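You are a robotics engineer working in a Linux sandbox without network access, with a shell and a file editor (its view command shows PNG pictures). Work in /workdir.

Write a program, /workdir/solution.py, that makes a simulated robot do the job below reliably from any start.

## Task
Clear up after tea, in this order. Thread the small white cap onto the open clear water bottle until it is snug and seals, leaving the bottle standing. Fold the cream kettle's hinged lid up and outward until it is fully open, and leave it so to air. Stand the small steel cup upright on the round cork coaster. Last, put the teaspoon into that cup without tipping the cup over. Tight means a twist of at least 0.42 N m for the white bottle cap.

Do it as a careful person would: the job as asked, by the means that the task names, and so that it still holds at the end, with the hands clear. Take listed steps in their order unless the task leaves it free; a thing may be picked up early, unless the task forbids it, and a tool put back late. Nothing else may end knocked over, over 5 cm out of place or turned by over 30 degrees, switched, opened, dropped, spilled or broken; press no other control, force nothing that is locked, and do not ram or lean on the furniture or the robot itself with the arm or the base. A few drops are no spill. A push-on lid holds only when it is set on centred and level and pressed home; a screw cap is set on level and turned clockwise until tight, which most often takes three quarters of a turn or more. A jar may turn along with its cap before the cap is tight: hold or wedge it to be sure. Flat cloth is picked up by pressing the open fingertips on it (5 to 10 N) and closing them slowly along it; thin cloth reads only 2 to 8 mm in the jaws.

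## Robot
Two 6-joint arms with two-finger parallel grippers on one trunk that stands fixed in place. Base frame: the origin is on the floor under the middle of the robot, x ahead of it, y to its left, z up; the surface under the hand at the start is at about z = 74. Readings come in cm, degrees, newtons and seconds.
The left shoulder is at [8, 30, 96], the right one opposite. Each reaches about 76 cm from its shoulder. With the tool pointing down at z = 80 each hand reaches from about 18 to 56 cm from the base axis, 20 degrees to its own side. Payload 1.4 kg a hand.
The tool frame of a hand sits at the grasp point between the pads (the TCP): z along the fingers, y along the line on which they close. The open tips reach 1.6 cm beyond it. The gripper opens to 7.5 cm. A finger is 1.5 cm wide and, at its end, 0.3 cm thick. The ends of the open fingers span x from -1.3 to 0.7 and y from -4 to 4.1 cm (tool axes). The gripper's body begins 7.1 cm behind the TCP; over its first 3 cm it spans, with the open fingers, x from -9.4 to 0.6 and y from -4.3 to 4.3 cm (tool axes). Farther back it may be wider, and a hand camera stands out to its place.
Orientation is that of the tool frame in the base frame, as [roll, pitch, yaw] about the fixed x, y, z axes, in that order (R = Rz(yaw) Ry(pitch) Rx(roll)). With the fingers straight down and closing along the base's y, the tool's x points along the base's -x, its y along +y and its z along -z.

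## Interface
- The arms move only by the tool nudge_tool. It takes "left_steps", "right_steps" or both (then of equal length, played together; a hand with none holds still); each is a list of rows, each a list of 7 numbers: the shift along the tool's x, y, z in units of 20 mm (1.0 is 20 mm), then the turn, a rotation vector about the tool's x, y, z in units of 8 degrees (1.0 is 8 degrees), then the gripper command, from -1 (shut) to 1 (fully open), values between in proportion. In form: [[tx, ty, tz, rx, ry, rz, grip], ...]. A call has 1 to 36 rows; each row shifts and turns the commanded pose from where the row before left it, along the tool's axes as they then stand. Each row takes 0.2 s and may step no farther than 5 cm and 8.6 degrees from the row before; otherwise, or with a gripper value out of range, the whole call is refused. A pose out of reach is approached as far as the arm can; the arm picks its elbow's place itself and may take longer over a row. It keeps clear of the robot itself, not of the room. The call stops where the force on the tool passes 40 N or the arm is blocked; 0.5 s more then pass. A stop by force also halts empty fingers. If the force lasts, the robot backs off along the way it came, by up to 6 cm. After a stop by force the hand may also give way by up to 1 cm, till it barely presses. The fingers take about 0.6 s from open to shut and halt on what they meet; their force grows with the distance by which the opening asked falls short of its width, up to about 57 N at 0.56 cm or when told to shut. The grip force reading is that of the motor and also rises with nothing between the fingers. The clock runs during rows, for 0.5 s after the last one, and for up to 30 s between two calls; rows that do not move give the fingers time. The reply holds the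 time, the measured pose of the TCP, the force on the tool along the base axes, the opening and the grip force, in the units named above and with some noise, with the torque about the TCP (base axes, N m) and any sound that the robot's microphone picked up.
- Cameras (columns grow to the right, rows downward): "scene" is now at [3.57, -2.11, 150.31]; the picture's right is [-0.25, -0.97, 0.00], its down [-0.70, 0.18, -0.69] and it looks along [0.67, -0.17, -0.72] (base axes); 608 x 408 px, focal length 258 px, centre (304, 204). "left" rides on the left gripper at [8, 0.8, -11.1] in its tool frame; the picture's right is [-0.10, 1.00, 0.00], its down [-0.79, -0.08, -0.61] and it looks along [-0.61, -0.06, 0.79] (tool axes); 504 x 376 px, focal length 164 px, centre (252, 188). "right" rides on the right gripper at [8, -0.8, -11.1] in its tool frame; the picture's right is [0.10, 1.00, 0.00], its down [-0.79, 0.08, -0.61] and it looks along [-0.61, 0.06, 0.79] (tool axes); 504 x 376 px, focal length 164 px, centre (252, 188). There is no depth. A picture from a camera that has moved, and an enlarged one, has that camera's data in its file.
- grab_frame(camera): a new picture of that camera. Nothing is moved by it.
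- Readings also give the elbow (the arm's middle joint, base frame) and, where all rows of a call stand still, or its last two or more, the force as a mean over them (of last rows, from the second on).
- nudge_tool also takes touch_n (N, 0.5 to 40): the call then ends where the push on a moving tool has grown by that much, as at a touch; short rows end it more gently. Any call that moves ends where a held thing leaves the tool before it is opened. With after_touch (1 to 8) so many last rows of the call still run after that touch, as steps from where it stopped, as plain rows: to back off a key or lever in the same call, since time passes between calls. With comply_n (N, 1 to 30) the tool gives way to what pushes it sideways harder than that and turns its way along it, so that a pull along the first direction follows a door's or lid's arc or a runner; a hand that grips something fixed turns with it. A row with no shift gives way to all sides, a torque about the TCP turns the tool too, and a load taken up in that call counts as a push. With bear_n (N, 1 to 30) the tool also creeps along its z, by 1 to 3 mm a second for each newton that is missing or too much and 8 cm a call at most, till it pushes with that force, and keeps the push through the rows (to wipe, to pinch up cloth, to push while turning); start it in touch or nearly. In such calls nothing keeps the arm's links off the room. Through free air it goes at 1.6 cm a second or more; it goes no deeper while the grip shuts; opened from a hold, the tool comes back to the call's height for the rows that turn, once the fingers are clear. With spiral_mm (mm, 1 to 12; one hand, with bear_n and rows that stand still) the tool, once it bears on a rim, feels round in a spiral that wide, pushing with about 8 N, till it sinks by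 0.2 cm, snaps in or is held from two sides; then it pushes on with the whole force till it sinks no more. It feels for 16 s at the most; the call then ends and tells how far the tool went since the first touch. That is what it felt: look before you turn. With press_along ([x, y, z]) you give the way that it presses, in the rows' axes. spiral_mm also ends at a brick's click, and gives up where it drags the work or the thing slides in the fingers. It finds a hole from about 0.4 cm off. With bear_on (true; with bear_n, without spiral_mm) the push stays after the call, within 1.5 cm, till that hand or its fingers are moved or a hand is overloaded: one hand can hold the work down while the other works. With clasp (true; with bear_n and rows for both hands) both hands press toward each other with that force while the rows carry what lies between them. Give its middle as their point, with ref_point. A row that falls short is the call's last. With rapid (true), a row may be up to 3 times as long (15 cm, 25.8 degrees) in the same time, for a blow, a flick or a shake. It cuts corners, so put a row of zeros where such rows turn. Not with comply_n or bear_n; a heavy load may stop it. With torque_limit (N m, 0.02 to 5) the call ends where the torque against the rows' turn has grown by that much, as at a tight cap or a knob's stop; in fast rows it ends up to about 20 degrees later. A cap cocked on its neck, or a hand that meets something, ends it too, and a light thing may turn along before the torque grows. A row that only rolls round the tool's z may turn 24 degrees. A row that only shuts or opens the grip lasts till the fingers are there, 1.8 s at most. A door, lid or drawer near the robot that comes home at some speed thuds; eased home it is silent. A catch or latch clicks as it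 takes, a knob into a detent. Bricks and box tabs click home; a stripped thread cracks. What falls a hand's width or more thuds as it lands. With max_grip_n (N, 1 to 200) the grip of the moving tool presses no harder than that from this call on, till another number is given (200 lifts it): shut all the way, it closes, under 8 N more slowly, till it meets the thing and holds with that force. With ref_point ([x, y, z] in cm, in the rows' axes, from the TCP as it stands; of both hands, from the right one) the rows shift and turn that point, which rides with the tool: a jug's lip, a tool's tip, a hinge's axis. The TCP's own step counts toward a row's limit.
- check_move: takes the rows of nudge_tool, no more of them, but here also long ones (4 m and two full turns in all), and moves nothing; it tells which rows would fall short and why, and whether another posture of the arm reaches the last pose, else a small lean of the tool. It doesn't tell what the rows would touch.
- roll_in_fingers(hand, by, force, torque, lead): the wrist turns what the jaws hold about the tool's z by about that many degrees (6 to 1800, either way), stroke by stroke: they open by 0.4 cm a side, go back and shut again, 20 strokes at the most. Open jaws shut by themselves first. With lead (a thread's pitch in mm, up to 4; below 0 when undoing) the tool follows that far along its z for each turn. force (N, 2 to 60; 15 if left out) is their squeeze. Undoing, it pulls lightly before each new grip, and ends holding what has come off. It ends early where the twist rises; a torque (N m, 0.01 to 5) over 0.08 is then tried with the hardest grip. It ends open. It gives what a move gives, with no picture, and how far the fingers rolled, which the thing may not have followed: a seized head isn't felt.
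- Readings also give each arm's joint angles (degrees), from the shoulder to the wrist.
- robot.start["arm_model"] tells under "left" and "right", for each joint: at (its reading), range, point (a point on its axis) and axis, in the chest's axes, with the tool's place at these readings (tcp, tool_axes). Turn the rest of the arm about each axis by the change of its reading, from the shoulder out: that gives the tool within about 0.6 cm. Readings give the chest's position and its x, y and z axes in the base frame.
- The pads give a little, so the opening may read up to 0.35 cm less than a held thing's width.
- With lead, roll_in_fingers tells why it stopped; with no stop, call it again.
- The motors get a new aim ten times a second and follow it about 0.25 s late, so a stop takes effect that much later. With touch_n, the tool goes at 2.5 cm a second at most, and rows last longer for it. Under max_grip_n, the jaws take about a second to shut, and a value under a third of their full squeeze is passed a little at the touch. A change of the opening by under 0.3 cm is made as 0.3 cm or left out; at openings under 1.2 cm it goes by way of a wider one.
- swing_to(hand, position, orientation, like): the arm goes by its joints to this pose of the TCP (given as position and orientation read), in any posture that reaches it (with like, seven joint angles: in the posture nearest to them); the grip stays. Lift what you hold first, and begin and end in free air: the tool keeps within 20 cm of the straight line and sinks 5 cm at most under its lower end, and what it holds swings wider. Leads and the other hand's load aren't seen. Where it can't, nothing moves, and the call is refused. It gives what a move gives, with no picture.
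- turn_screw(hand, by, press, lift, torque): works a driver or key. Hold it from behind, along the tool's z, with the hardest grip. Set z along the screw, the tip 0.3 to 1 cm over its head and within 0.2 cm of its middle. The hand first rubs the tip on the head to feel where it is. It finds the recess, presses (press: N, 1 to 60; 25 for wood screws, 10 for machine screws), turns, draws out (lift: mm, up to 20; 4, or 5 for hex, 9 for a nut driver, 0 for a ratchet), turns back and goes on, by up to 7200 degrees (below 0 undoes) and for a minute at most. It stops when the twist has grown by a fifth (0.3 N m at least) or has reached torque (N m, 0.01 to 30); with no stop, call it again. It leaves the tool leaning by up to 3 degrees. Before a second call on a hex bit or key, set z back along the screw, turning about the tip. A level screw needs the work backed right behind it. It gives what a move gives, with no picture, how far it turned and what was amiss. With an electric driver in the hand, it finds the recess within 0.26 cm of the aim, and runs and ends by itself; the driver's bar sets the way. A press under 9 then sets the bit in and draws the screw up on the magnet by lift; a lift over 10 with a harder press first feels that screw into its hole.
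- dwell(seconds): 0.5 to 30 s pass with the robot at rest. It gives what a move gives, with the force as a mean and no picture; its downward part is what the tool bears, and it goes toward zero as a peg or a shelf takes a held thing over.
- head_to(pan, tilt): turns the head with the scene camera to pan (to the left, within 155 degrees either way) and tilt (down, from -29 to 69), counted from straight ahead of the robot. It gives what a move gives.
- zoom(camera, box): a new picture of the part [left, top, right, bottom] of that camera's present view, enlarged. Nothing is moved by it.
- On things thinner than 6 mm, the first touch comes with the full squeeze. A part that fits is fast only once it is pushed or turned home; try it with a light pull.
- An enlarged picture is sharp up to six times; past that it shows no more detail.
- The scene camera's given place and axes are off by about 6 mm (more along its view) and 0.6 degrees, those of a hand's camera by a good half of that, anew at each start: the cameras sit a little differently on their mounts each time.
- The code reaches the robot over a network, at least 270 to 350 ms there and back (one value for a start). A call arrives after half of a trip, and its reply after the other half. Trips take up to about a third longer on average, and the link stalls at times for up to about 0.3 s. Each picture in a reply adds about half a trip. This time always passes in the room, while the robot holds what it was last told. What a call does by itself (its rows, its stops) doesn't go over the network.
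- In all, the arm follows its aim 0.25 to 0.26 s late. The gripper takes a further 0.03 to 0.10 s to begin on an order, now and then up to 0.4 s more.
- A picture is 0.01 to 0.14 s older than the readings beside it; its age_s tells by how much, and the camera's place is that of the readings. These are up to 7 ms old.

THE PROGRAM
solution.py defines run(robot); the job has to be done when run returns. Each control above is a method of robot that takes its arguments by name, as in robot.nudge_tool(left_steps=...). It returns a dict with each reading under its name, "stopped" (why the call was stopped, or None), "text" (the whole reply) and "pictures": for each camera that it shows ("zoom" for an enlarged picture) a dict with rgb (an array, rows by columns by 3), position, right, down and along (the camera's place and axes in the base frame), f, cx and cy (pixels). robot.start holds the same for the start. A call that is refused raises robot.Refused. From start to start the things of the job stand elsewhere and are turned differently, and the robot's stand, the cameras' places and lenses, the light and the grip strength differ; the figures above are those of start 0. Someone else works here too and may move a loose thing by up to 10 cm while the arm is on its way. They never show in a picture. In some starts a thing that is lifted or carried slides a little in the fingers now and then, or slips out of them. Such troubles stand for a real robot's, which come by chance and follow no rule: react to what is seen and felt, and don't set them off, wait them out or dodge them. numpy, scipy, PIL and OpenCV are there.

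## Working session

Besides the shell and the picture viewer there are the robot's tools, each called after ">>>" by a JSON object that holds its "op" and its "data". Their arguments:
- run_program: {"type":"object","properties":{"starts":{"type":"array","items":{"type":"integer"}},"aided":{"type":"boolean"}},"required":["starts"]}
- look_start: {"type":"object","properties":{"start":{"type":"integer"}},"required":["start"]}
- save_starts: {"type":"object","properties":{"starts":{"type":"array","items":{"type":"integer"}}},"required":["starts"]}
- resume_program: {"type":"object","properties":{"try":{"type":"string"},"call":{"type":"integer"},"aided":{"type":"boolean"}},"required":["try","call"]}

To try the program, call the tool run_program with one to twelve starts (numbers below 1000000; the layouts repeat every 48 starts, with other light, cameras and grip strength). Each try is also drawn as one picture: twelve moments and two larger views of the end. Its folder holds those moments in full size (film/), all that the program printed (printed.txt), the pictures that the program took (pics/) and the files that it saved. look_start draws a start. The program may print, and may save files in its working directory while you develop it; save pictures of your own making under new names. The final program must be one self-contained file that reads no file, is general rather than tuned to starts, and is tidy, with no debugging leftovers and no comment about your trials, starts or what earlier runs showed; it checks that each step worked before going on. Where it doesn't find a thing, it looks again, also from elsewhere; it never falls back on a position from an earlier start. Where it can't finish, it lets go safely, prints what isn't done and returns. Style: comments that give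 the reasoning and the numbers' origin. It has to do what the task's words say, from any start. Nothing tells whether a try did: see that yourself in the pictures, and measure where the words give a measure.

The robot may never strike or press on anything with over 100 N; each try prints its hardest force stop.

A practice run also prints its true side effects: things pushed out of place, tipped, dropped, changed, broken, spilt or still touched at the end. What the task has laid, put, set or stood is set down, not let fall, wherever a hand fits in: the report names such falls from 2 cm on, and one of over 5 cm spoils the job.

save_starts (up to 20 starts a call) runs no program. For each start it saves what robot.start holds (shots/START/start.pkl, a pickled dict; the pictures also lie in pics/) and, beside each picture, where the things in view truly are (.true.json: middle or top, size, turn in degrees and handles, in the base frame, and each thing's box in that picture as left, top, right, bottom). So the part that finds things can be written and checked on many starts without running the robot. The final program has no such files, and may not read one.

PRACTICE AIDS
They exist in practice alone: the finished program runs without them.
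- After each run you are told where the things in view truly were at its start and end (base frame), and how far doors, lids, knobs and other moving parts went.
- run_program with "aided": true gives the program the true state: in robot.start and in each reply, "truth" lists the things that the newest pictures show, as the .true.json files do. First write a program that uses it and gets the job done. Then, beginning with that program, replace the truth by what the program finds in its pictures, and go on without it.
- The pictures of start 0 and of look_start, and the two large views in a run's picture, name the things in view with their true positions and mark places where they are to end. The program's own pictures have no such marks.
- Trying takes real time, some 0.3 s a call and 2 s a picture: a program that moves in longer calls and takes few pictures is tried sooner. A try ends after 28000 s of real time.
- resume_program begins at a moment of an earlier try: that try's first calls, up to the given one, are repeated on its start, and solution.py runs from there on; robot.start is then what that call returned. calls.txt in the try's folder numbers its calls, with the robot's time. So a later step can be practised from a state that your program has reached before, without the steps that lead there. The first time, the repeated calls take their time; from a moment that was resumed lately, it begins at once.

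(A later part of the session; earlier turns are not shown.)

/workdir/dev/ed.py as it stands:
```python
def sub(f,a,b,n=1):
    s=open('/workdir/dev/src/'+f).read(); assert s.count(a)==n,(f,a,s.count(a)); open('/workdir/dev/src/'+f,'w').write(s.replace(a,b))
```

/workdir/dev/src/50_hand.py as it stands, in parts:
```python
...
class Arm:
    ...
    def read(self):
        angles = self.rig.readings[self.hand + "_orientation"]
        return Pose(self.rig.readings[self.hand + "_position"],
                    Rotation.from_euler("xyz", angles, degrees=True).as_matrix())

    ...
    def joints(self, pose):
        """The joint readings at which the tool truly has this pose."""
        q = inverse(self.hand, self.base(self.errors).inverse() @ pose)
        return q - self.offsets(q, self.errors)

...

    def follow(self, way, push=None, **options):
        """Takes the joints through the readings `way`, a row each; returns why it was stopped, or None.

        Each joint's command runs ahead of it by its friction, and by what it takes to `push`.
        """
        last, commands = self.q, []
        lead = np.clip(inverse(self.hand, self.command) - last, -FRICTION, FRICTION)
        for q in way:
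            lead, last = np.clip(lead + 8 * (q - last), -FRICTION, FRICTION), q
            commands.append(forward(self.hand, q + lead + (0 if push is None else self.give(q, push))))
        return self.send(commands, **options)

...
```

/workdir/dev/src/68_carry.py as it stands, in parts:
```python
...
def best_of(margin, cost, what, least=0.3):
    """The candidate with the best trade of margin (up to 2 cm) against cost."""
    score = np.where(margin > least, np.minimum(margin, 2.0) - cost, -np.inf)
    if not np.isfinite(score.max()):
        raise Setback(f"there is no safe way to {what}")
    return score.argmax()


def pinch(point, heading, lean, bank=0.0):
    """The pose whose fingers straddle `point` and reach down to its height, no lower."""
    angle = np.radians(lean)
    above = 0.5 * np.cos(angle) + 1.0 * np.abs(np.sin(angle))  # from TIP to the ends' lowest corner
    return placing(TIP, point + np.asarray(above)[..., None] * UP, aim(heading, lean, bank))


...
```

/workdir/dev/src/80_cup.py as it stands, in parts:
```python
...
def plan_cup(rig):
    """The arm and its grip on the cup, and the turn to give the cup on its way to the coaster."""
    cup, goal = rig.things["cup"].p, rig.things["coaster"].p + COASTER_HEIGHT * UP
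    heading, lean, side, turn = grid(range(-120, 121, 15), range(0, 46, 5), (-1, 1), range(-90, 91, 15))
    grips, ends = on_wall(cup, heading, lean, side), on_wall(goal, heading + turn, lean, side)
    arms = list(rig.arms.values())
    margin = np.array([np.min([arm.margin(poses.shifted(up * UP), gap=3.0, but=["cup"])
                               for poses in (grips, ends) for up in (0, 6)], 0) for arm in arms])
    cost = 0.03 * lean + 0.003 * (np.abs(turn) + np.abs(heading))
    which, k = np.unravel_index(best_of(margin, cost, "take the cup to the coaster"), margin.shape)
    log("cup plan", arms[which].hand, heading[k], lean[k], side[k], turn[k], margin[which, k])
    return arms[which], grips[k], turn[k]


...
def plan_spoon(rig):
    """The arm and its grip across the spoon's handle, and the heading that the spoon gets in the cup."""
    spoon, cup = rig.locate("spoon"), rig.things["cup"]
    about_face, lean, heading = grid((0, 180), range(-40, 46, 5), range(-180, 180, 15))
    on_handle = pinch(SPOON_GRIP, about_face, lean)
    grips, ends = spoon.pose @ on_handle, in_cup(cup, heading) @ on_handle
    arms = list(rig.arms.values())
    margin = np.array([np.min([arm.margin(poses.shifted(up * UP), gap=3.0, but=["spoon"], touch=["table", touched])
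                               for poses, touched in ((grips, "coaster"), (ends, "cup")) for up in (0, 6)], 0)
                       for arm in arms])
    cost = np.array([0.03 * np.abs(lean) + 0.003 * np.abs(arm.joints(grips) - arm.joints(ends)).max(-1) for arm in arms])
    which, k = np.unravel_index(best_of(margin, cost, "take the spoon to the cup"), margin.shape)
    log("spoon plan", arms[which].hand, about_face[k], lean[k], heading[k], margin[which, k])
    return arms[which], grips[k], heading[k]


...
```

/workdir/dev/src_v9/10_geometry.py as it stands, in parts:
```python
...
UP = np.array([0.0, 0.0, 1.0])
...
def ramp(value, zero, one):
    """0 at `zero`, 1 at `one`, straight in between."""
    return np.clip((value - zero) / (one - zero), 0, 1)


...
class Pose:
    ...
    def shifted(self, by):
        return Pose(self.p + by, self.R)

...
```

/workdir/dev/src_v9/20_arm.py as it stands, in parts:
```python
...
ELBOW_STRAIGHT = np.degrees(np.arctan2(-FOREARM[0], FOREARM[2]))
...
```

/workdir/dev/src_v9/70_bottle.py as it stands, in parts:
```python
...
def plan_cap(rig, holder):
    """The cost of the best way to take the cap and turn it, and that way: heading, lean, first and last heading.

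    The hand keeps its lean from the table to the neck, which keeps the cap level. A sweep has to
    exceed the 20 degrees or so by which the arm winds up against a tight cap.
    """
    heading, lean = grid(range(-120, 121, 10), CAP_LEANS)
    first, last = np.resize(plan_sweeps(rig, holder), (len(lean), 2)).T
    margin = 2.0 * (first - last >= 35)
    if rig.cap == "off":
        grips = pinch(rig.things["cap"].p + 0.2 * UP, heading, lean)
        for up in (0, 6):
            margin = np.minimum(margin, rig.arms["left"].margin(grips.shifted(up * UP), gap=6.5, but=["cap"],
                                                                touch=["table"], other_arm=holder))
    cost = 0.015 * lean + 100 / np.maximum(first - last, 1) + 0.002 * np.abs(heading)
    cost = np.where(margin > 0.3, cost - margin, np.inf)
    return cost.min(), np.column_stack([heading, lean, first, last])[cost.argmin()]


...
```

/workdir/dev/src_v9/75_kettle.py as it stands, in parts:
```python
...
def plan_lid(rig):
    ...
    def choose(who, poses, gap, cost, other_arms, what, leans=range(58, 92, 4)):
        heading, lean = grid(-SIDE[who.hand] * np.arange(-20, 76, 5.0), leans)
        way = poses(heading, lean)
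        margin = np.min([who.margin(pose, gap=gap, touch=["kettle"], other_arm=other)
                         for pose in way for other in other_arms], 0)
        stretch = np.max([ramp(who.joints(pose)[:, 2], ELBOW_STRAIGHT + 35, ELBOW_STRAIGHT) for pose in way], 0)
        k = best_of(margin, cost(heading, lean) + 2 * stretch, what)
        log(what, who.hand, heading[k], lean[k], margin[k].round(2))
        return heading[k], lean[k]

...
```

```bash
cd /workdir && python3 - <<'E'
exec(open('dev/ed.py').read())
sub('50_hand.py','''    def follow(self, way, push=None, **options):''','''    def stretch(self, *poses):
        """The cost, like 0 to 2 cm of margin, of needing a straight arm, which has no reach to spare for corrections."""
        return 2 * ramp(np.min([self.joints(pose)[..., 2] for pose in poses], 0) - ELBOW_STRAIGHT, 35, 0)

    def follow(self, way, push=None, **options):''')
sub('75_kettle.py','''        stretch = np.max([ramp(who.joints(pose)[:, 2], ELBOW_STRAIGHT + 35, ELBOW_STRAIGHT) for pose in way], 0)
        k = best_of(margin, cost(heading, lean) + 2 * stretch, what)
''','''        k = best_of(margin, cost(heading, lean) + who.stretch(*way), what)
''')
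sub('80_cup.py','''    cost = 0.03 * lean + 0.003 * (np.abs(turn) + np.abs(heading))
''','''    cost = np.array([arm.stretch(grips, ends) for arm in arms]) + 0.03 * lean + 0.003 * (np.abs(turn) + np.abs(heading))
''')
sub('80_cup.py','''    cost = np.array([0.03 * np.abs(lean) + 0.003 * np.abs(arm.joints(grips) - arm.joints(ends)).max(-1) for arm in arms])
''','''    cost = np.array([arm.stretch(grips, ends) + 0.003 * np.abs(arm.joints(grips) - arm.joints(ends)).max(-1)
                     for arm in arms]) + 0.03 * np.abs(lean)
''')
sub('70_bottle.py','''    margin = 2.0 * (first - last >= 35)
    if rig.cap == "off":
        grips = pinch(rig.things["cap"].p + 0.2 * UP, heading, lean)
        for up in (0, 6):
            margin = np.minimum(margin, rig.arms["left"].margin(grips.shifted(up * UP), gap=6.5, but=["cap"],
                                                                touch=["table"], other_arm=holder))
    cost = 0.015 * lean + 100 / np.maximum(first - last, 1) + 0.002 * np.abs(heading)
''','''    margin = 2.0 * (first - last >= 35)
    cost = 0.015 * lean + 100 / np.maximum(first - last, 1) + 0.002 * np.abs(heading)
    if rig.cap == "off":
        arm, grips = rig.arms["left"], pinch(rig.things["cap"].p + 0.2 * UP, heading, lean)
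        cost += 0.4 * arm.stretch(grips)
        for above in (grips, grips.shifted(6 * UP)):
            margin = np.minimum(margin, arm.margin(above, gap=6.5, but=["cap"], touch=["table"], other_arm=holder))
''')
E
cat dev/t18.py
```

```text
"""all plans offline; argv[1] = number of random moves (0: layouts as they are)"""
exec(open('/workdir/dev/fake.py').read())
OUT=[]
def log(*a): OUT.append(' '.join(str(round(float(x),1)) if isinstance(x,(float,np.floating)) else str(x) for x in a))
def plans(rig):
    grip,w=plan_hold(rig)
    rig.things.pop('cap'); plan_lid(rig); rig.things['kettle'].shape=OPEN_KETTLE
    plan_cup(rig); rig.things['cup']=Thing(CUP,Pose(rig.things['coaster'].p+0.6*UP,np.eye(3))); plan_spoon(rig)
if __name__=='__main__':
  for s in range(36):
    rig=fake(s); OUT.clear(); t=time.time()
    try: plans(rig); print(s,OUT[0],'| lid',[o.split()[-1] for o in OUT[1:5]],'|',OUT[5][9:],'|',OUT[6][11:],round(time.time()-t,1))
    except Setback as e: print(s,e,OUT)
```

```bash
cd /workdir && cat dev/fake.py; python3 dev/t18.py 2>&1 | cut -c1-200
```

```text
"""a rig without a robot, with the things where they truly are"""
exec(open('/workdir/dev/lib.py').read())
def truth_of(s):
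    T={}
    for f in glob.glob(f'/workdir/shots/{s}/pics/*.true.json'):
        J=json.load(open(f)); T.update({t['name']:t for t in (J if isinstance(J,list) else J['things'])})
    return T
def put(rig,hand,pose,gap=7.5):
    rig.readings[hand+'_position']=pose.p; rig.readings[hand+'_orientation']=Rotation.from_matrix(pose.R).as_euler('xyz',degrees=True); rig.readings[hand+'_finger_gap']=gap
def fake(s):
    class R: start=pickle.load(open(f'/workdir/shots/{s}/start.pkl','rb'))
    rig=Rig(R); T=truth_of(s)
    for n in SHAPES:
        if NAMES[n] in T:
            c,y=truthxy(T,n); rig.things[n]=Thing(SHAPES[n],Pose([*c,TABLE],about(2,y)),1,1)
    for h in SIDE: put(rig,h,Pose([27,38*SIDE[h],97],aim(15*SIDE[h])))
    return rig
0 hold 94.0 85.0 11.4 0.9 -0.7 cap [   0.   20.    0. -100.] | lid ['3.3', '0.9', '2.1', '2.0'] | right -60.0 0.0 -1.0 0.0 2.1 | left 180.0 25.0 -180.0 2.2 3.3
1 hold 22.0 79.0 10.0 1.6 -1.1 cap [ 60.   0.  85. -40.] | lid ['3.3', '0.9', '2.5', '2.0'] | right -30.0 0.0 -1.0 0.0 2.4 | right 180.0 0.0 -90.0 3.1 5.4
2 hold 54.0 91.0 12.7 0.9 -0.3 cap [-30.  40.  20. -75.] | lid ['3.3', '0.9', '1.9', '2.0'] | right -15.0 0.0 -1.0 0.0 2.9 | right 0.0 0.0 105.0 2.1 4.0
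3 hold 78.0 85.0 11.4 1.2 -0.8 cap [  50.    5.  -40. -145.] | lid ['3.3', '0.8', '2.2', '2.2'] | right -30.0 0.0 -1.0 0.0 2.9 | right 180.0 0.0 150.0 3.1 3.1
4 hold 38.0 79.0 10.0 1.6 -1.1 cap [-40.   0. 100. -25.] | lid ['3.3', '0.9', '2.5', '2.0'] | left 30.0 0.0 1.0 45.0 2.3 | left 180.0 -5.0 75.0 2.0 4.1
5 hold 30.0 79.0 10.0 1.2 -1.2 cap [  0.   0.  85. -40.] | lid ['3.3', '0.9', '2.5', '2.0'] | right 0.0 0.0 1.0 45.0 2.3 | left 180.0 0.0 90.0 2.5 2.4
6 hold 62.0 91.0 12.7 1.5 -0.8 cap [-10.  25.  35. -90.] | lid ['2.9', '0.7', '2.1', '1.7'] | right -45.0 0.0 -1.0 0.0 2.9 | right 0.0 0.0 135.0 2.1 5.4
7 hold 46.0 91.0 12.7 1.5 -0.8 cap [-30.  15.  30. -95.] | lid ['3.3', '0.9', '2.5', '2.0'] | right 60.0 0.0 1.0 60.0 2.9 | right 180.0 0.0 -105.0 0.8 5.6
8 hold 14.0 91.0 12.7 1.3 0.7 cap [-70.  35. -15. -65.] | lid ['3.3', '0.9', '2.5', '2.0'] | right -30.0 0.0 -1.0 0.0 2.6 | left 180.0 0.0 90.0 2.5 3.0
9 hold 6.0 79.0 10.0 1.2 -1.0 cap [ 60.   0.  70. -55.] | lid ['3.3', '0.9', '2.5', '2.0'] | right 0.0 0.0 1.0 0.0 2.4 | left 180.0 0.0 105.0 3.0 3.5
10 hold 38.0 91.0 12.7 1.2 0.2 cap [-50.  40.   5. -60.] | lid ['3.3', '0.9', '2.5', '2.0'] | right 0.0 0.0 1.0 75.0 2.9 | left 180.0 0.0 90.0 1.7 4.4
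11 hold 22.0 79.0 10.0 1.4 -1.1 cap [-50.   0.  85. -40.] | lid ['3.3', '0.9', '2.5', '2.0'] | right 0.0 0.0 1.0 15.0 2.5 | left 180.0 0.0 90.0 3.1 3.6
12 hold 46.0 91.0 12.7 0.9 0.3 cap [-60.  40.  10. -55.] | lid ['3.3', '0.9', '2.5', '2.0'] | right -75.0 0.0 -1.0 0.0 2.9 | right 180.0 0.0 -105.0 2.8 3.0
13 hold 78.0 91.0 12.7 1.5 -0.8 cap [  0.  25.  35. -85.] | lid ['2.9', '0.7', '2.1', '1.7'] | right -15.0 25.0 -1.0 0.0 2.7 | right 180.0 5.0 -120.0 1.7 5.6
14 hold 22.0 79.0 10.0 1.6 -1.0 cap [ 80.   0.  85. -40.] | lid ['3.3', '0.9', '2.5', '2.0'] | right -30.0 0.0 -1.0 0.0 2.9 | right 0.0 5.0 150.0 2.6 5.4
15 hold 14.0 91.0 12.7 1.5 0.5 cap [-50.  20.  -5. -95.] | lid ['3.3', '0.9', '2.5', '2.0'] | right 30.0 0.0 1.0 0.0 2.9 | right 0.0 0.0 -60.0 3.0 6.9
16 hold 22.0 79.0 10.0 1.6 -1.0 cap [ 80.   0.  85. -40.] | lid ['3.3', '0.9', '2.5', '2.0'] | right -60.0 0.0 -1.0 0.0 2.5 | right 180.0 0.0 -105.0 3.1 5.4
17 hold 102.0 85.0 11.4 1.0 -1.1 cap [   0.    5.  -15. -140.] | lid ['3.3', '0.9', '2.5', '2.0'] | right -30.0 0.0 -1.0 0.0 2.2 | right 0.0 0.0 120.0 2.6 2.0
18 hold 102.0 91.0 12.7 1.0 1.0 cap [-70.  50.  25. -90.] | lid ['3.3', '0.9', '2.5', '1.7'] | right -45.0 0.0 -1.0 0.0 2.9 | right 180.0 0.0 150.0 3.1 5.4
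19 hold 78.0 91.0 12.7 0.9 -0.8 cap [  0.  20.  30. -85.] | lid ['3.3', '0.9', '2.0', '2.0'] | right 0.0 0.0 1.0 75.0 2.9 | right 180.0 0.0 -90.0 1.2 4.4
20 hold 70.0 85.0 11.4 0.9 -0.3 cap [   0.   30.  -20. -100.] | lid ['3.3', '0.7', '2.4', '2.0'] | right -45.0 0.0 -1.0 0.0 2.8 | right 180.0 0.0 120.0 2.4 2.7
21 hold 86.0 91.0 12.7 1.1 -1.0 cap [ 10.  10.  30. -90.] | lid ['3.2', '0.8', '2.2', '2.0'] | right -60.0 0.0 -1.0 15.0 2.9 | right 180.0 0.0 -105.0 2.1 3.7
22 hold 54.0 91.0 12.7 1.2 -0.6 cap [-10.  30.  25. -80.] | lid ['3.3', '0.8', '1.7', '2.0'] | right -15.0 0.0 -1.0 0.0 2.0 | right 180.0 0.0 -105.0 2.6 4.1
23 hold 38.0 91.0 12.7 1.5 0.1 cap [-40.  40.   5. -65.] | lid ['3.3', '0.9', '2.4', '2.0'] | right -45.0 0.0 -1.0 0.0 2.3 | right 0.0 0.0 135.0 2.9 4.3
24 hold 78.0 91.0 12.7 1.5 -0.9 cap [  0.  20.  35. -85.] | lid ['3.3', '0.9', '2.2', '2.0'] | right -45.0 0.0 -1.0 0.0 2.2 | left 180.0 0.0 165.0 3.1 4.6
25 hold 14.0 91.0 12.7 1.1 0.6 cap [-60.  35. -15. -65.] | lid ['3.3', '0.9', '2.5', '2.0'] | right -60.0 0.0 -1.0 0.0 2.4 | right 180.0 0.0 120.0 2.1 3.0
26 hold 118.0 79.0 10.0 1.5 -1.0 cap [   0.   10.   -5. -120.] | lid ['3.3', '0.9', '2.5', '2.0'] | right 0.0 15.0 -1.0 0.0 2.5 | right 180.0 5.0 -105.0 2.9 2.2
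27 hold 6.0 79.0 10.0 1.6 0.5 cap [ 50.   5.  65. -55.] | lid ['3.3', '0.9', '2.5', '2.0'] | right -15.0 0.0 -1.0 0.0 2.7 | right 0.0 0.0 105.0 3.0 4.5
28 hold 110.0 85.0 11.4 1.1 -1.1 cap [   0.    5.  -10. -130.] | lid ['3.3', '0.9', '2.5', '2.0'] | right 0.0 0.0 1.0 45.0 2.9 | right 180.0 15.0 -105.0 2.1 1.9
29 hold 54.0 79.0 10.0 1.3 -1.1 cap [  0.   0. 100. -15.] | lid ['3.3', '0.9', '2.5', '2.0'] | right 60.0 0.0 1.0 30.0 2.9 | right 180.0 0.0 -75.0 1.9 3.3
30 hold 70.0 91.0 12.7 1.5 -0.4 cap [-60.  40.  35. -75.] | lid ['3.3', '0.9', '2.0', '2.0'] | right 0.0 0.0 -1.0 0.0 2.9 | right 180.0 0.0 -105.0 2.8 4.7
31 hold 78.0 91.0 12.7 1.5 -0.9 cap [  0.  15.  35. -80.] | lid ['3.3', '0.8', '2.5', '2.0'] | right -30.0 0.0 -1.0 0.0 2.6 | right 0.0 0.0 120.0 2.3 4.7
32 hold 54.0 91.0 12.7 0.9 0.2 cap [-50.  40.  15. -50.] | lid ['3.3', '0.9', '2.0', '2.0'] | right -60.0 0.0 -1.0 0.0 2.9 | right 180.0 25.0 -90.0 2.0 4.1
33 hold 38.0 79.0 10.0 1.3 -1.0 cap [ 80.   0.  95. -30.] | lid ['3.3', '0.9', '2.5', '2.0'] | right -60.0 0.0 -1.0 0.0 2.0 | left 180.0 0.0 90.0 2.7 2.8
34 hold 30.0 91.0 12.7 1.5 -0.1 cap [-50.  10.  50. -75.] | lid ['3.3', '0.9', '2.5', '2.0'] | right -60.0 0.0 -1.0 0.0 2.3 | left 180.0 0.0 105.0 2.6 5.6
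35 hold 110.0 85.0 11.4 0.8 -1.1 cap [   0.    5.  -10. -130.] | lid ['3.3', '0.9', '2.5', '2.0'] | right -15.0 0.0 -1.0 0.0 2.4 | left 180.0 30.0 75.0 1.9 1.9
```

```bash
cd /workdir && ls dev dev/src && wc -l dev/src/*.py && cat dev/build.sh && cat dev/sum.sh
```

```text
dev:
007_start0.pkl
007_start2.pkl
an1.py
an2.py
an3.py
ba.py
base.py
build.sh
col.py
e1.py
e10.py
e2.py
e3.py
e30.py
e4.py
e5.py
e6.py
e7.py
e8.py
e9.py
ed.py
f_bottle.png
f_cap.png
f_coaster.png
f_cup.png
f_kettle.png
f_spoon.png
fake.py
fits.py
lib.py
m0.png
m1.png
mont.py
pick.py
reg.py
sh.py
src
src_v5
src_v6
src_v7
src_v8
src_v9
sum.sh
t1.py
t10.py
t11.py
t12.py
t13.py
t14.py
t15.py
t16.py
t17.py
t18.py
t2.py
t3.py
t30.py
t31.py
t32.py
t33.py
t34.py
t35.py
t36.py
t37.py
t4.py
t40.py
t41.py
t42.py
t43.py
t5.py
t6.py
t7.py
t8.py
t9.py
tab.py
v.png
x40.py
x41.py
x42.py
x43.py

dev/src:
00_head.py
10_geometry.py
20_arm.py
30_view.py
40_things.py
50_hand.py
60_rig.py
65_find.py
68_carry.py
70_bottle.py
75_kettle.py
80_cup.py
85_run.py
90_debug.py
   15 dev/src/00_head.py
  125 dev/src/10_geometry.py
   96 dev/src/20_arm.py
  155 dev/src/30_view.py
  185 dev/src/40_things.py
  304 dev/src/50_hand.py
  118 dev/src/60_rig.py
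   86 dev/src/65_find.py
  110 dev/src/68_carry.py
  223 dev/src/70_bottle.py
  162 dev/src/75_kettle.py
  123 dev/src/80_cup.py
   65 dev/src/85_run.py
   52 dev/src/90_debug.py
 1819 total
#!/bin/bash
# build.sh final | build.sh extra.py...
cd /workdir
if [ "$1" = final ]; then cat dev/src/[0-8]*.py | grep -v '^ *log(' | grep -v '# dev$' > solution.py; else cat dev/src/*.py "$@" > solution.py; fi
python3 -m py_compile solution.py && wc -l solution.py
#!/bin/bash
# sum.sh RUNPREFIX : one compact block per start
for d in /workdir/runs/$1*; do f=$d/log.txt; echo "== $(basename $d)"
grep -h "^hold\|^cap \|^hand sees\|^seat" $f | sed 's/water bottle:.*//' | tr '\n' '|' | tr -s ' '; echo
grep -h "^stroke" $f | awk '{printf "%s/%s ", $3*-$2, $4}'; grep -h "^tug" $f | tail -1 | cut -c1-30 | tr '\n' ' '; grep -h "^lid" $f | awk '{printf "L%s/%s ", $2, $3}'; echo
grep -h "^SETBACK\|plan " $f | tr '\n' '|' | cut -c1-700; echo
done
```

```bash
cd /workdir && cat dev/src/00_head.py dev/src/10_geometry.py dev/src/20_arm.py dev/src/30_view.py
```

```text
"""Clear up after tea: cap the bottle, open the kettle, cup on coaster, spoon in cup.

Lengths are in cm in the base frame; angles are in degrees unless a line says otherwise.
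"""
from collections import namedtuple
from contextlib import suppress
from functools import cached_property

import cv2
import numpy as np
from scipy.optimize import least_squares
from scipy.sparse.csgraph import dijkstra
from scipy.spatial.distance import cdist
from scipy.spatial.transform import Rotation


# ---------------------------------------------------------------------------- geometry

TABLE = 74.0
UP = np.array([0.0, 0.0, 1.0])
SIDE = {"left": 1.0, "right": -1.0}
OTHER = {"left": "right", "right": "left"}


def about(axis, angle):
    """Rotation matrices about coordinate axis 0, 1 or 2; angle may be an array."""
    angle = np.radians(angle)
    i, j = (axis + 1) % 3, (axis + 2) % 3
    R = np.zeros(np.shape(angle) + (3, 3))
    R[..., axis, axis] = 1
    R[..., i, i] = R[..., j, j] = np.cos(angle)
    R[..., j, i] = np.sin(angle)
    R[..., i, j] = -np.sin(angle)
    return R


def turned(vector):
    """Rotation matrix of a rotation vector."""
    return Rotation.from_rotvec(vector, degrees=True).as_matrix()


def turn_of(R):
    """Rotation vector of a rotation matrix."""
    return Rotation.from_matrix(R).as_rotvec(degrees=True)


def aim(heading, lean=0.0, bank=0.0):
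    """Tool axes with the fingers down, tipped toward `heading` by `lean` and sideways by `bank`.

    Without bank the jaws close along a level line, across the heading.
    """
    return about(2, heading) @ about(0, bank) @ about(1, 180 - np.asarray(lean, float))


def level(heading):
    """Level unit vectors that point along the headings."""
    return about(2, heading)[..., 0]


def bearing(vector):
    return np.degrees(np.arctan2(vector[..., 1], vector[..., 0]))


def heading_of(R):
    """The heading of tool axes, whatever their lean."""
    return wrap(bearing(R[..., 1]) - 90)


def wrap(angle):
    return (angle + 180) % 360 - 180


def ramp(value, zero, one):
    """0 at `zero`, 1 at `one`, straight in between."""
    return np.clip((value - zero) / (one - zero), 0, 1)


def grid(*values):
    """All combinations of the values, as one flat array for each."""
    return [v.ravel().astype(float) for v in np.meshgrid(*values, indexing="ij")]


class Pose:
    """A frame (or an array of frames): origin p and axes R."""

    def __init__(self, p, R):
        self.p, self.R = np.asarray(p, float), np.asarray(R, float)

    def __matmul__(self, other):
        return Pose(self.at(other.p), self.R @ other.R)

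    def __getitem__(self, index):
        return Pose(np.broadcast_to(self.p, self.R.shape[:-1])[index], self.R[index])

    def at(self, local):
        """Where a point given in this frame lies."""
        return self.p + (self.R @ np.asarray(local, float)[..., None])[..., 0]

    def inverse(self):
        back = np.swapaxes(self.R, -1, -2)
        return Pose(-(back @ self.p[..., None])[..., 0], back)

    def shifted(self, by):
        return Pose(self.p + by, self.R)

    def corrected(self, error):
        """Shifted by error[:3] and turned about its origin by the rotation vector error[3:]."""
        return Pose(self.p + error[:3], turned(error[3:]) @ self.R)

    def error_to(self, other):
        return np.r_[other.p - self.p, turn_of(other.R @ self.R.T)]

    def distance(self, other, per_degree=0.1):
        error = self.error_to(other)
        return max(np.linalg.norm(error[:3]), per_degree * np.linalg.norm(error[3:]))

    def swung(self, pivot, R):
        """Turned by R about the point `pivot`."""
        return Pose(pivot + (R @ (self.p - pivot)[..., None])[..., 0], R @ self.R)


def placing(local, point, R):
    """The pose with axes R that puts its own point `local` on `point`."""
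    return Pose(point - R @ np.asarray(local, float), R)


def between_poses(poses, step, turn):
    """The poses with as many more between them as keep each step within `step` cm and `turn` degrees."""
    path = [poses[0]]
    for here, there in zip(poses, poses[1:]):
        count = max(1, int(np.ceil(here.distance(there, step / turn) / step)))
        path += [here.corrected(here.error_to(there) * k / count) for k in range(1, count + 1)]
    return path


def on_table(camera, rays):
    """Where rays, given in a camera's axes, meet the table."""
    rays = rays @ camera.R.T
    return camera.p + rays * (TABLE - camera.p[2]) / np.minimum(rays[..., 2:], -1e-3)


# ---------------------------------------------------------------------------- arm model

# Link lengths and joint ranges as in robot.start["arm_model"]. The joints used here are heading,
# shoulder, elbow, wrist pitch, wrist yaw (0 is straight) and roll.
ARM_BASE = {hand: np.array([6.0, 30.0 * side, 96.0]) for hand, side in SIDE.items()}
SHOULDER, UPPER_ARM, WRIST = 2.0, 26.4, 7.4
FOREARM = np.array([-6.0, 0.0, 24.5])
HAND = np.array([4.4, 0.0, 16.6])
ELBOW_STRAIGHT = np.degrees(np.arctan2(-FOREARM[0], FOREARM[2]))
JOINT_LOW = np.array([-140, -88, ELBOW_STRAIGHT + 8, -88, -88, -118])  # a straight arm is slow to come to rest
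JOINT_HIGH = np.array([140, 118, 175, 88, 88, 118])
OPEN = 7.5


def links(hand, q):
    """Shoulder, elbow, wrist pitch point, wrist yaw frame and tool frame at the joint angles q."""
    q = np.asarray(q, float)
    plane = about(2, q[..., 0])
    shoulder = ARM_BASE[hand] + SHOULDER * plane[..., 0]
    elbow = shoulder + UPPER_ARM * (plane @ about(1, q[..., 1]))[..., 2]
    wrist = elbow + plane @ about(1, q[..., 1] + q[..., 2]) @ FOREARM
    R = plane @ about(1, q[..., 1] + q[..., 2] + q[..., 3])
    yaw = Pose(wrist + WRIST * R[..., 2], R)
    R = R @ about(0, q[..., 4]) @ about(2, q[..., 5])
    return shoulder, elbow, wrist, yaw, Pose(yaw.p + R @ HAND, R)


def forward(hand, q):
    return links(hand, q)[-1]


def inverse(hand, tool):
    """Joint angles (elbow up) for tool poses. Out of reach, the elbow angle leaves its range."""
    centre = tool.p - tool.R @ HAND - ARM_BASE[hand]
    heading = bearing(centre)
    M = about(2, -heading) @ tool.R
    pitch = np.arctan2(M[..., 0, 2], M[..., 2, 2]) % (2 * np.pi)
    out = np.hypot(centre[..., 0], centre[..., 1]) - SHOULDER - WRIST * np.sin(pitch)
    up = centre[..., 2] - WRIST * np.cos(pitch)
    fore = np.linalg.norm(FOREARM)
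    cosine = (out ** 2 + up ** 2 - UPPER_ARM ** 2 - fore ** 2) / (2 * UPPER_ARM * fore)
    bend = np.sign(1 - cosine) * np.arccos(np.clip(1 - np.abs(1 - cosine), -1, 1))
    shoulder = np.degrees(np.arctan2(out, up) - np.arctan2(fore * np.sin(bend), UPPER_ARM + fore * np.cos(bend)))
    elbow = np.degrees(bend) + ELBOW_STRAIGHT
    return np.stack([heading, shoulder, elbow, np.degrees(pitch) - shoulder - elbow,
                     -np.degrees(np.arcsin(np.clip(M[..., 1, 2], -1, 1))),
                     np.degrees(np.arctan2(M[..., 1, 0], M[..., 1, 1]))], -1)


def slack(q):
    """Degrees left to the nearest end of a joint's range."""
    return np.minimum(q - JOINT_LOW, JOINT_HIGH - q).min(-1)


# The hand as balls (x, y, z, radius in tool axes), from the given outline and from side views.
# A finger's y counts outward from its pad.
FINGER_BALLS = np.array([[-0.3, 0.2, 0.9, 0.7], [-0.5, 0.5, -0.6, 1.0], [-1.2, 0.9, -2.4, 1.5],
                         [-2.3, 1.4, -4.8, 2.2], [-1.6, 1.6, -7.8, 2.2], [-6.4, 1.2, -8.4, 2.4]])
FINGER_COUNT = 8  # the first so many of an arm's balls are the fingers proper
PALM_BALLS = np.array([[-2.2, 0, -9.0, 3.0], [-6.6, 0, -9.0, 3.0], [-4.4, 0, -12.5, 3.3], [-4.4, 0, -16.6, 3.5],
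                       [1.0, 0, -12.5, 1.3], [3.5, 0, -12.3, 1.3], [6.0, 0, -12.1, 1.3], [8.6, 0, -11.9, 2.1]])


def arm_balls(hand, q, gap, load=None):
    """Middles and radii of balls that cover an arm; `load` adds balls that ride with the tool."""
    shoulder, elbow, wrist, yaw, tool = links(hand, q)
    finger = FINGER_BALLS + [0, gap / 2, 0, 0]
    fingers = np.stack([finger, finger * [1, -1, 1, 1]], 1).reshape(-1, 4)
    riding = np.vstack([fingers, PALM_BALLS] + ([] if load is None else [load]))
    along = [wrist + (elbow - wrist) * t for t in (0, 0.2, 0.4, 0.6, 0.8, 1)]
    along += [elbow + (shoulder - elbow) * t for t in (0.25, 0.5, 0.75)]
    along += [yaw.at([-6.3, 0, 0]), yaw.at([-5.5, 0, -4.0])]  # the wrist yaw motor
    along += [wrist - 18.5 * (about(2, q[..., 0]) @ about(1, q[..., 1] + q[..., 2]))[..., 2]]  # the forearm's crook
    radii = [4.3, 4, 4, 4, 4.5, 5.5, 4.5, 4.5, 4.5, 4.0, 3.5, 5.5]
    middles = tool.p[..., None, :] + riding[:, :3] @ np.swapaxes(tool.R, -1, -2)
    return np.concatenate([middles, np.stack(along, -2)], -2), np.r_[riding[:, 3], radii]


def gap_to_posts(points, posts):
    """Distance from each point to the nearest of some upright cylinders (x, y, radius, top)."""
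    x, y, radius, top = np.transpose(posts)
    aside = np.hypot(points[..., :1] - x, points[..., 1:2] - y) - radius
    above = points[..., 2:] - top
    return (np.hypot(np.maximum(aside, 0), np.maximum(above, 0)) + np.minimum(np.maximum(aside, above), 0)).min(-1)


def gap_to_trunk(points):
    """Distance from each point to the beam that carries the arms; check_move shows where that ends."""
    beyond = points[..., [0, 2]] - [16.0, 87.5]
    return np.linalg.norm(np.maximum(beyond, 0), axis=-1) + np.minimum(beyond.max(-1), 0)


def gap_to_balls(points, middles, radii):
    """Distance from each point to an arm, less 1 cm: the robot refuses to come very near itself."""
    return (cdist(points.reshape(-1, 3), middles) - radii).min(-1).reshape(points.shape[:-1]) - 1.0

# ---------------------------------------------------------------------------- pictures

# What a hand covers in a picture (tool axes; a finger's y counts outward from its pad).
FINGER_OUTLINE = np.array([[0.5, -0.15, 1.9], [0.5, 0.55, 1.9], [-1.2, -0.15, 1.6], [-5.5, -0.15, -5.0],
                           [0.7, -0.15, -7.0], [0.7, 3.4, -6.5], [0.7, 3.4, -8.5]])
PALM_OUTLINE = np.array([[x, y, z] for x in (0.7, -9.6) for y in (-6.0, 6.0) for z in (-6.9, -14.0)])


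class View:
    """A picture with its camera pose (axes: right, down, along)."""

    def __init__(self, picture):
        self.rgb = np.asarray(picture["rgb"])
        self.f = picture["f"]
        self.centre = np.array([picture["cx"], picture["cy"]])
        axes = np.column_stack([picture["right"], picture["down"], picture["along"]])
        self.given = self.pose = Pose(picture["position"], Rotation.from_matrix(axes).as_matrix())
        self.size = np.array(self.rgb.shape[1::-1])
        self.seen = np.ones(self.rgb.shape[:2], np.float32)  # 0 where the robot is in the way
        # Ratios of the colours don't change in shadow; the 6 tames the grain in dark places.
        log = np.log(cv2.GaussianBlur(self.rgb.astype(np.float32), (0, 0), 0.7) + 6)
        self.tint = np.dstack([log[..., 0] - log[..., 1], log[..., 1] - log[..., 2], log[..., 1]])
        self.pale = log[..., 2] - log[..., 0]  # every thing of the job is less red than the wood
        reddish = self.tint[(self.tint[..., 0] > 0.6) & (self.tint[..., 2] > 2.8)]
        self.wood_seen = len(reddish) > 5000
        self.wood_tint = np.median(reddish, 0) if self.wood_seen else np.array([0.85, 0.6, 3.7], np.float32)

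    def project(self, points, pose=None):
        pose = pose or self.pose
        local = (np.asarray(points) - pose.p) @ pose.R
        pixels = self.centre + self.f * local[..., :2] / np.maximum(local[..., 2:], 0.5)
        return np.where(local[..., 2:] > 0.5, pixels, -1e4)

    def hide_balls(self, middles, radii):
        depth = (middles - self.pose.p) @ self.pose.R[:, 2]
        for pixel, radius, away in zip(self.project(middles), radii, depth):
            if away > 2 * radius and np.abs(pixel).max() < 5000:
                cv2.circle(self.seen, tuple(int(v) for v in pixel), int(1.15 * self.f * radius / away), 0, -1)

    def hide_hull(self, points):
        pixels = self.project(points)
        pixels = pixels[np.abs(pixels).max(1) < 9000]
        if len(pixels) > 2:
            cv2.fillConvexPoly(self.seen, cv2.convexHull(pixels.astype(np.int32)), 0)

    def hide_hand(self, tool, gap):
        finger = FINGER_OUTLINE + [0, gap / 2, 0]
        for corners in (finger, finger * [1, -1, 1], PALM_OUTLINE):
            self.hide_hull(tool.at(corners))

    def edge_strength(self, pixels, any_edge):
        """How much the picture changes along rows of pixels that lead out of a thing.

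        Before the table, only a change toward red counts, which leaves out shadows and glints. With
        `any_edge`, for other backgrounds, each change does, and a strong one little more than a weak one.
        """
        window = np.r_[np.ones(3), 0, -np.ones(3)][None] / 3
        paler, lighter = (cv2.filter2D(sample(image, pixels), -1, window, borderType=cv2.BORDER_REPLICATE)
                          for image in (self.pale, self.tint[..., 2]))
        return 0.4 * np.sqrt(np.hypot(paler, 0.6 * lighter)) if any_edge else paler

    @cached_property
    def colours(self):
        """How well each pixel fits each material, 0 to 1.

        Red, yellow and light are counted from the table's own colour, which takes out the camera's
        cast. Typical values: cork -0.5, -0.1, 0.8; cream -0.6, -0.3, 0.9; steel -0.7, -0.45, 0.1;
        lid -0.8, -0.5, 0.4; bottle -0.8, -0.55, 1.1; cap -0.8, -0.55, 1.7.
        """
        red, yellow, light = np.moveaxis(self.tint - self.wood_tint, -1, 0)
        wood = ramp(red, -0.45, -0.22)
        grey = ramp(red, -0.4, -0.6) * ramp(yellow, -0.22, -0.38)
        cream = ramp(red, -0.35, -0.5) * ramp(yellow, -0.52, -0.43) * ramp(light, 0.0, 0.4)
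        return {"wood": wood, "other": 1 - wood, "grey": grey, "cream": cream, "lid": (1 - wood) * (1 - cream),
                "cork": ramp(red, -0.22, -0.36) * ramp(red, -0.75, -0.62) * ramp(yellow, -0.38, -0.24),
                "dark": grey * ramp(light, 1.3, 0.8),
                "clear": grey * ramp(yellow, -0.35, -0.47) * ramp(light, 0.2, 0.6),
                "white": grey * ramp(light, 0.9, 1.4)}


def sample(image, pixels):
    """The image's values at the pixels (any shape of array), 0 outside it."""
    flat = np.asarray(pixels, np.float32).reshape(-1, 2) - 0.5
    rows = np.pad(flat, ((0, -len(flat) % 512), (0, 0))).reshape(-1, 512, 2)
    values = cv2.remap(np.asarray(image, np.float32), rows, None, cv2.INTER_LINEAR)
    return values.ravel()[:len(flat)].reshape(np.shape(pixels)[:-1])


def blur(image, sigma):
    return cv2.GaussianBlur(image, (0, 0), sigma)


# The table top as a chart of 2.5 mm cells.
CELL = 0.25
CHART = np.stack(np.meshgrid(np.arange(12, 92, CELL), np.arange(-60, 60, CELL), [TABLE], indexing="ij"), -1)[:, :, 0]


def grain(view, pose=None):
    """The wood grain that a view shows, laid on the chart, and the cells where it shows it."""
    pixels = view.project(CHART, pose)
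    bare = cv2.erode((view.colours["wood"] * view.seen > 0.5).astype(np.uint8), np.ones((3, 3), np.uint8))
    shown = (sample(bare, pixels) > 0.99).astype(np.float32)
    light = sample(np.log(view.rgb[..., :2].sum(-1, dtype=np.float32) + 10), pixels)

    def mean(values, sigma):
        return blur(values * shown, sigma) / (blur(shown, sigma) + 1e-4)

    streaks = (mean(light, 0.8) - mean(light, 3.5)) * shown
    return np.clip(streaks / (np.sqrt(mean(streaks ** 2, 6)) + 2e-3), -2.5, 2.5), shown


def match_grain(chart, view, pose, half, reach):
    """Rays of a view's camera and the table points that they show, found by correlating patches of grain."""
    known, known_shown = chart
    streaks, shown = grain(view, pose)
    box = (2 * half + 1,) * 2
    usable = (cv2.blur(shown, box) > 0.8) & (cv2.blur(known_shown, box) > 0.6)
    edge = half + reach
    rays, points = [], []
    for i, j in np.argwhere(usable[edge:-edge:10, edge:-edge:10]) * 10 + edge:
        fit = cv2.matchTemplate(known[i - edge:i + edge + 1, j - edge:j + edge + 1],
                                streaks[i - half:i + half + 1, j - half:j + half + 1], cv2.TM_CCORR_NORMED)
        a, b = np.unravel_index(fit.argmax(), fit.shape)
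        if min(a, b) > 0 and max(a, b) < 2 * reach and fit[a, b] > 0.4:
            tops = [0.5 * (v[0] - v[2]) / min(v[0] - 2 * v[1] + v[2], -1e-6)
                    for v in (fit[a - 1:a + 2, b], fit[a, b - 1:b + 2])]
            rays.append((CHART[i, j] - pose.p) @ pose.R)
            points.append(CHART[i, j] + CELL * np.array([a - reach + tops[0], b - reach + tops[1], 0]))
    return np.reshape(rays, (-1, 3)), np.reshape(points, (-1, 3))


def register(chart, view, rough):
    """A camera's true pose from the grain, with the matches that agree; None if too few do.

    `rough` is for a pose that may be off by several degrees, which is up to 6 cm on the table.
    """
    rounds = [(14, 26, (2.0, 1.0, 0.5))] * rough + [(14, 8, (0.5, 0.2)), (12, 3, (0.1,))]
    spread = np.array([2, 2, 2, 6, 6, 6]) * (1.0 if rough else 0.25)
    error = np.zeros(6)
    for half, reach, scales in rounds:
        rays, points = match_grain(chart, view, view.pose.corrected(error), half, reach)
        if len(rays) < 25:
            return None

        def misses(e):
            return (on_table(view.pose.corrected(e), rays) - points)[:, :2]

        for scale in scales:
            error = least_squares(lambda e: np.r_[misses(e).ravel(), scale * e / spread], error,
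                                  loss="cauchy", f_scale=scale).x
    good = np.linalg.norm(misses(error), axis=1) < 0.15
    if good.sum() < 25 or good.mean() < 0.5:
        return None
    return view.pose.corrected(error), rays[good], points[good]
```

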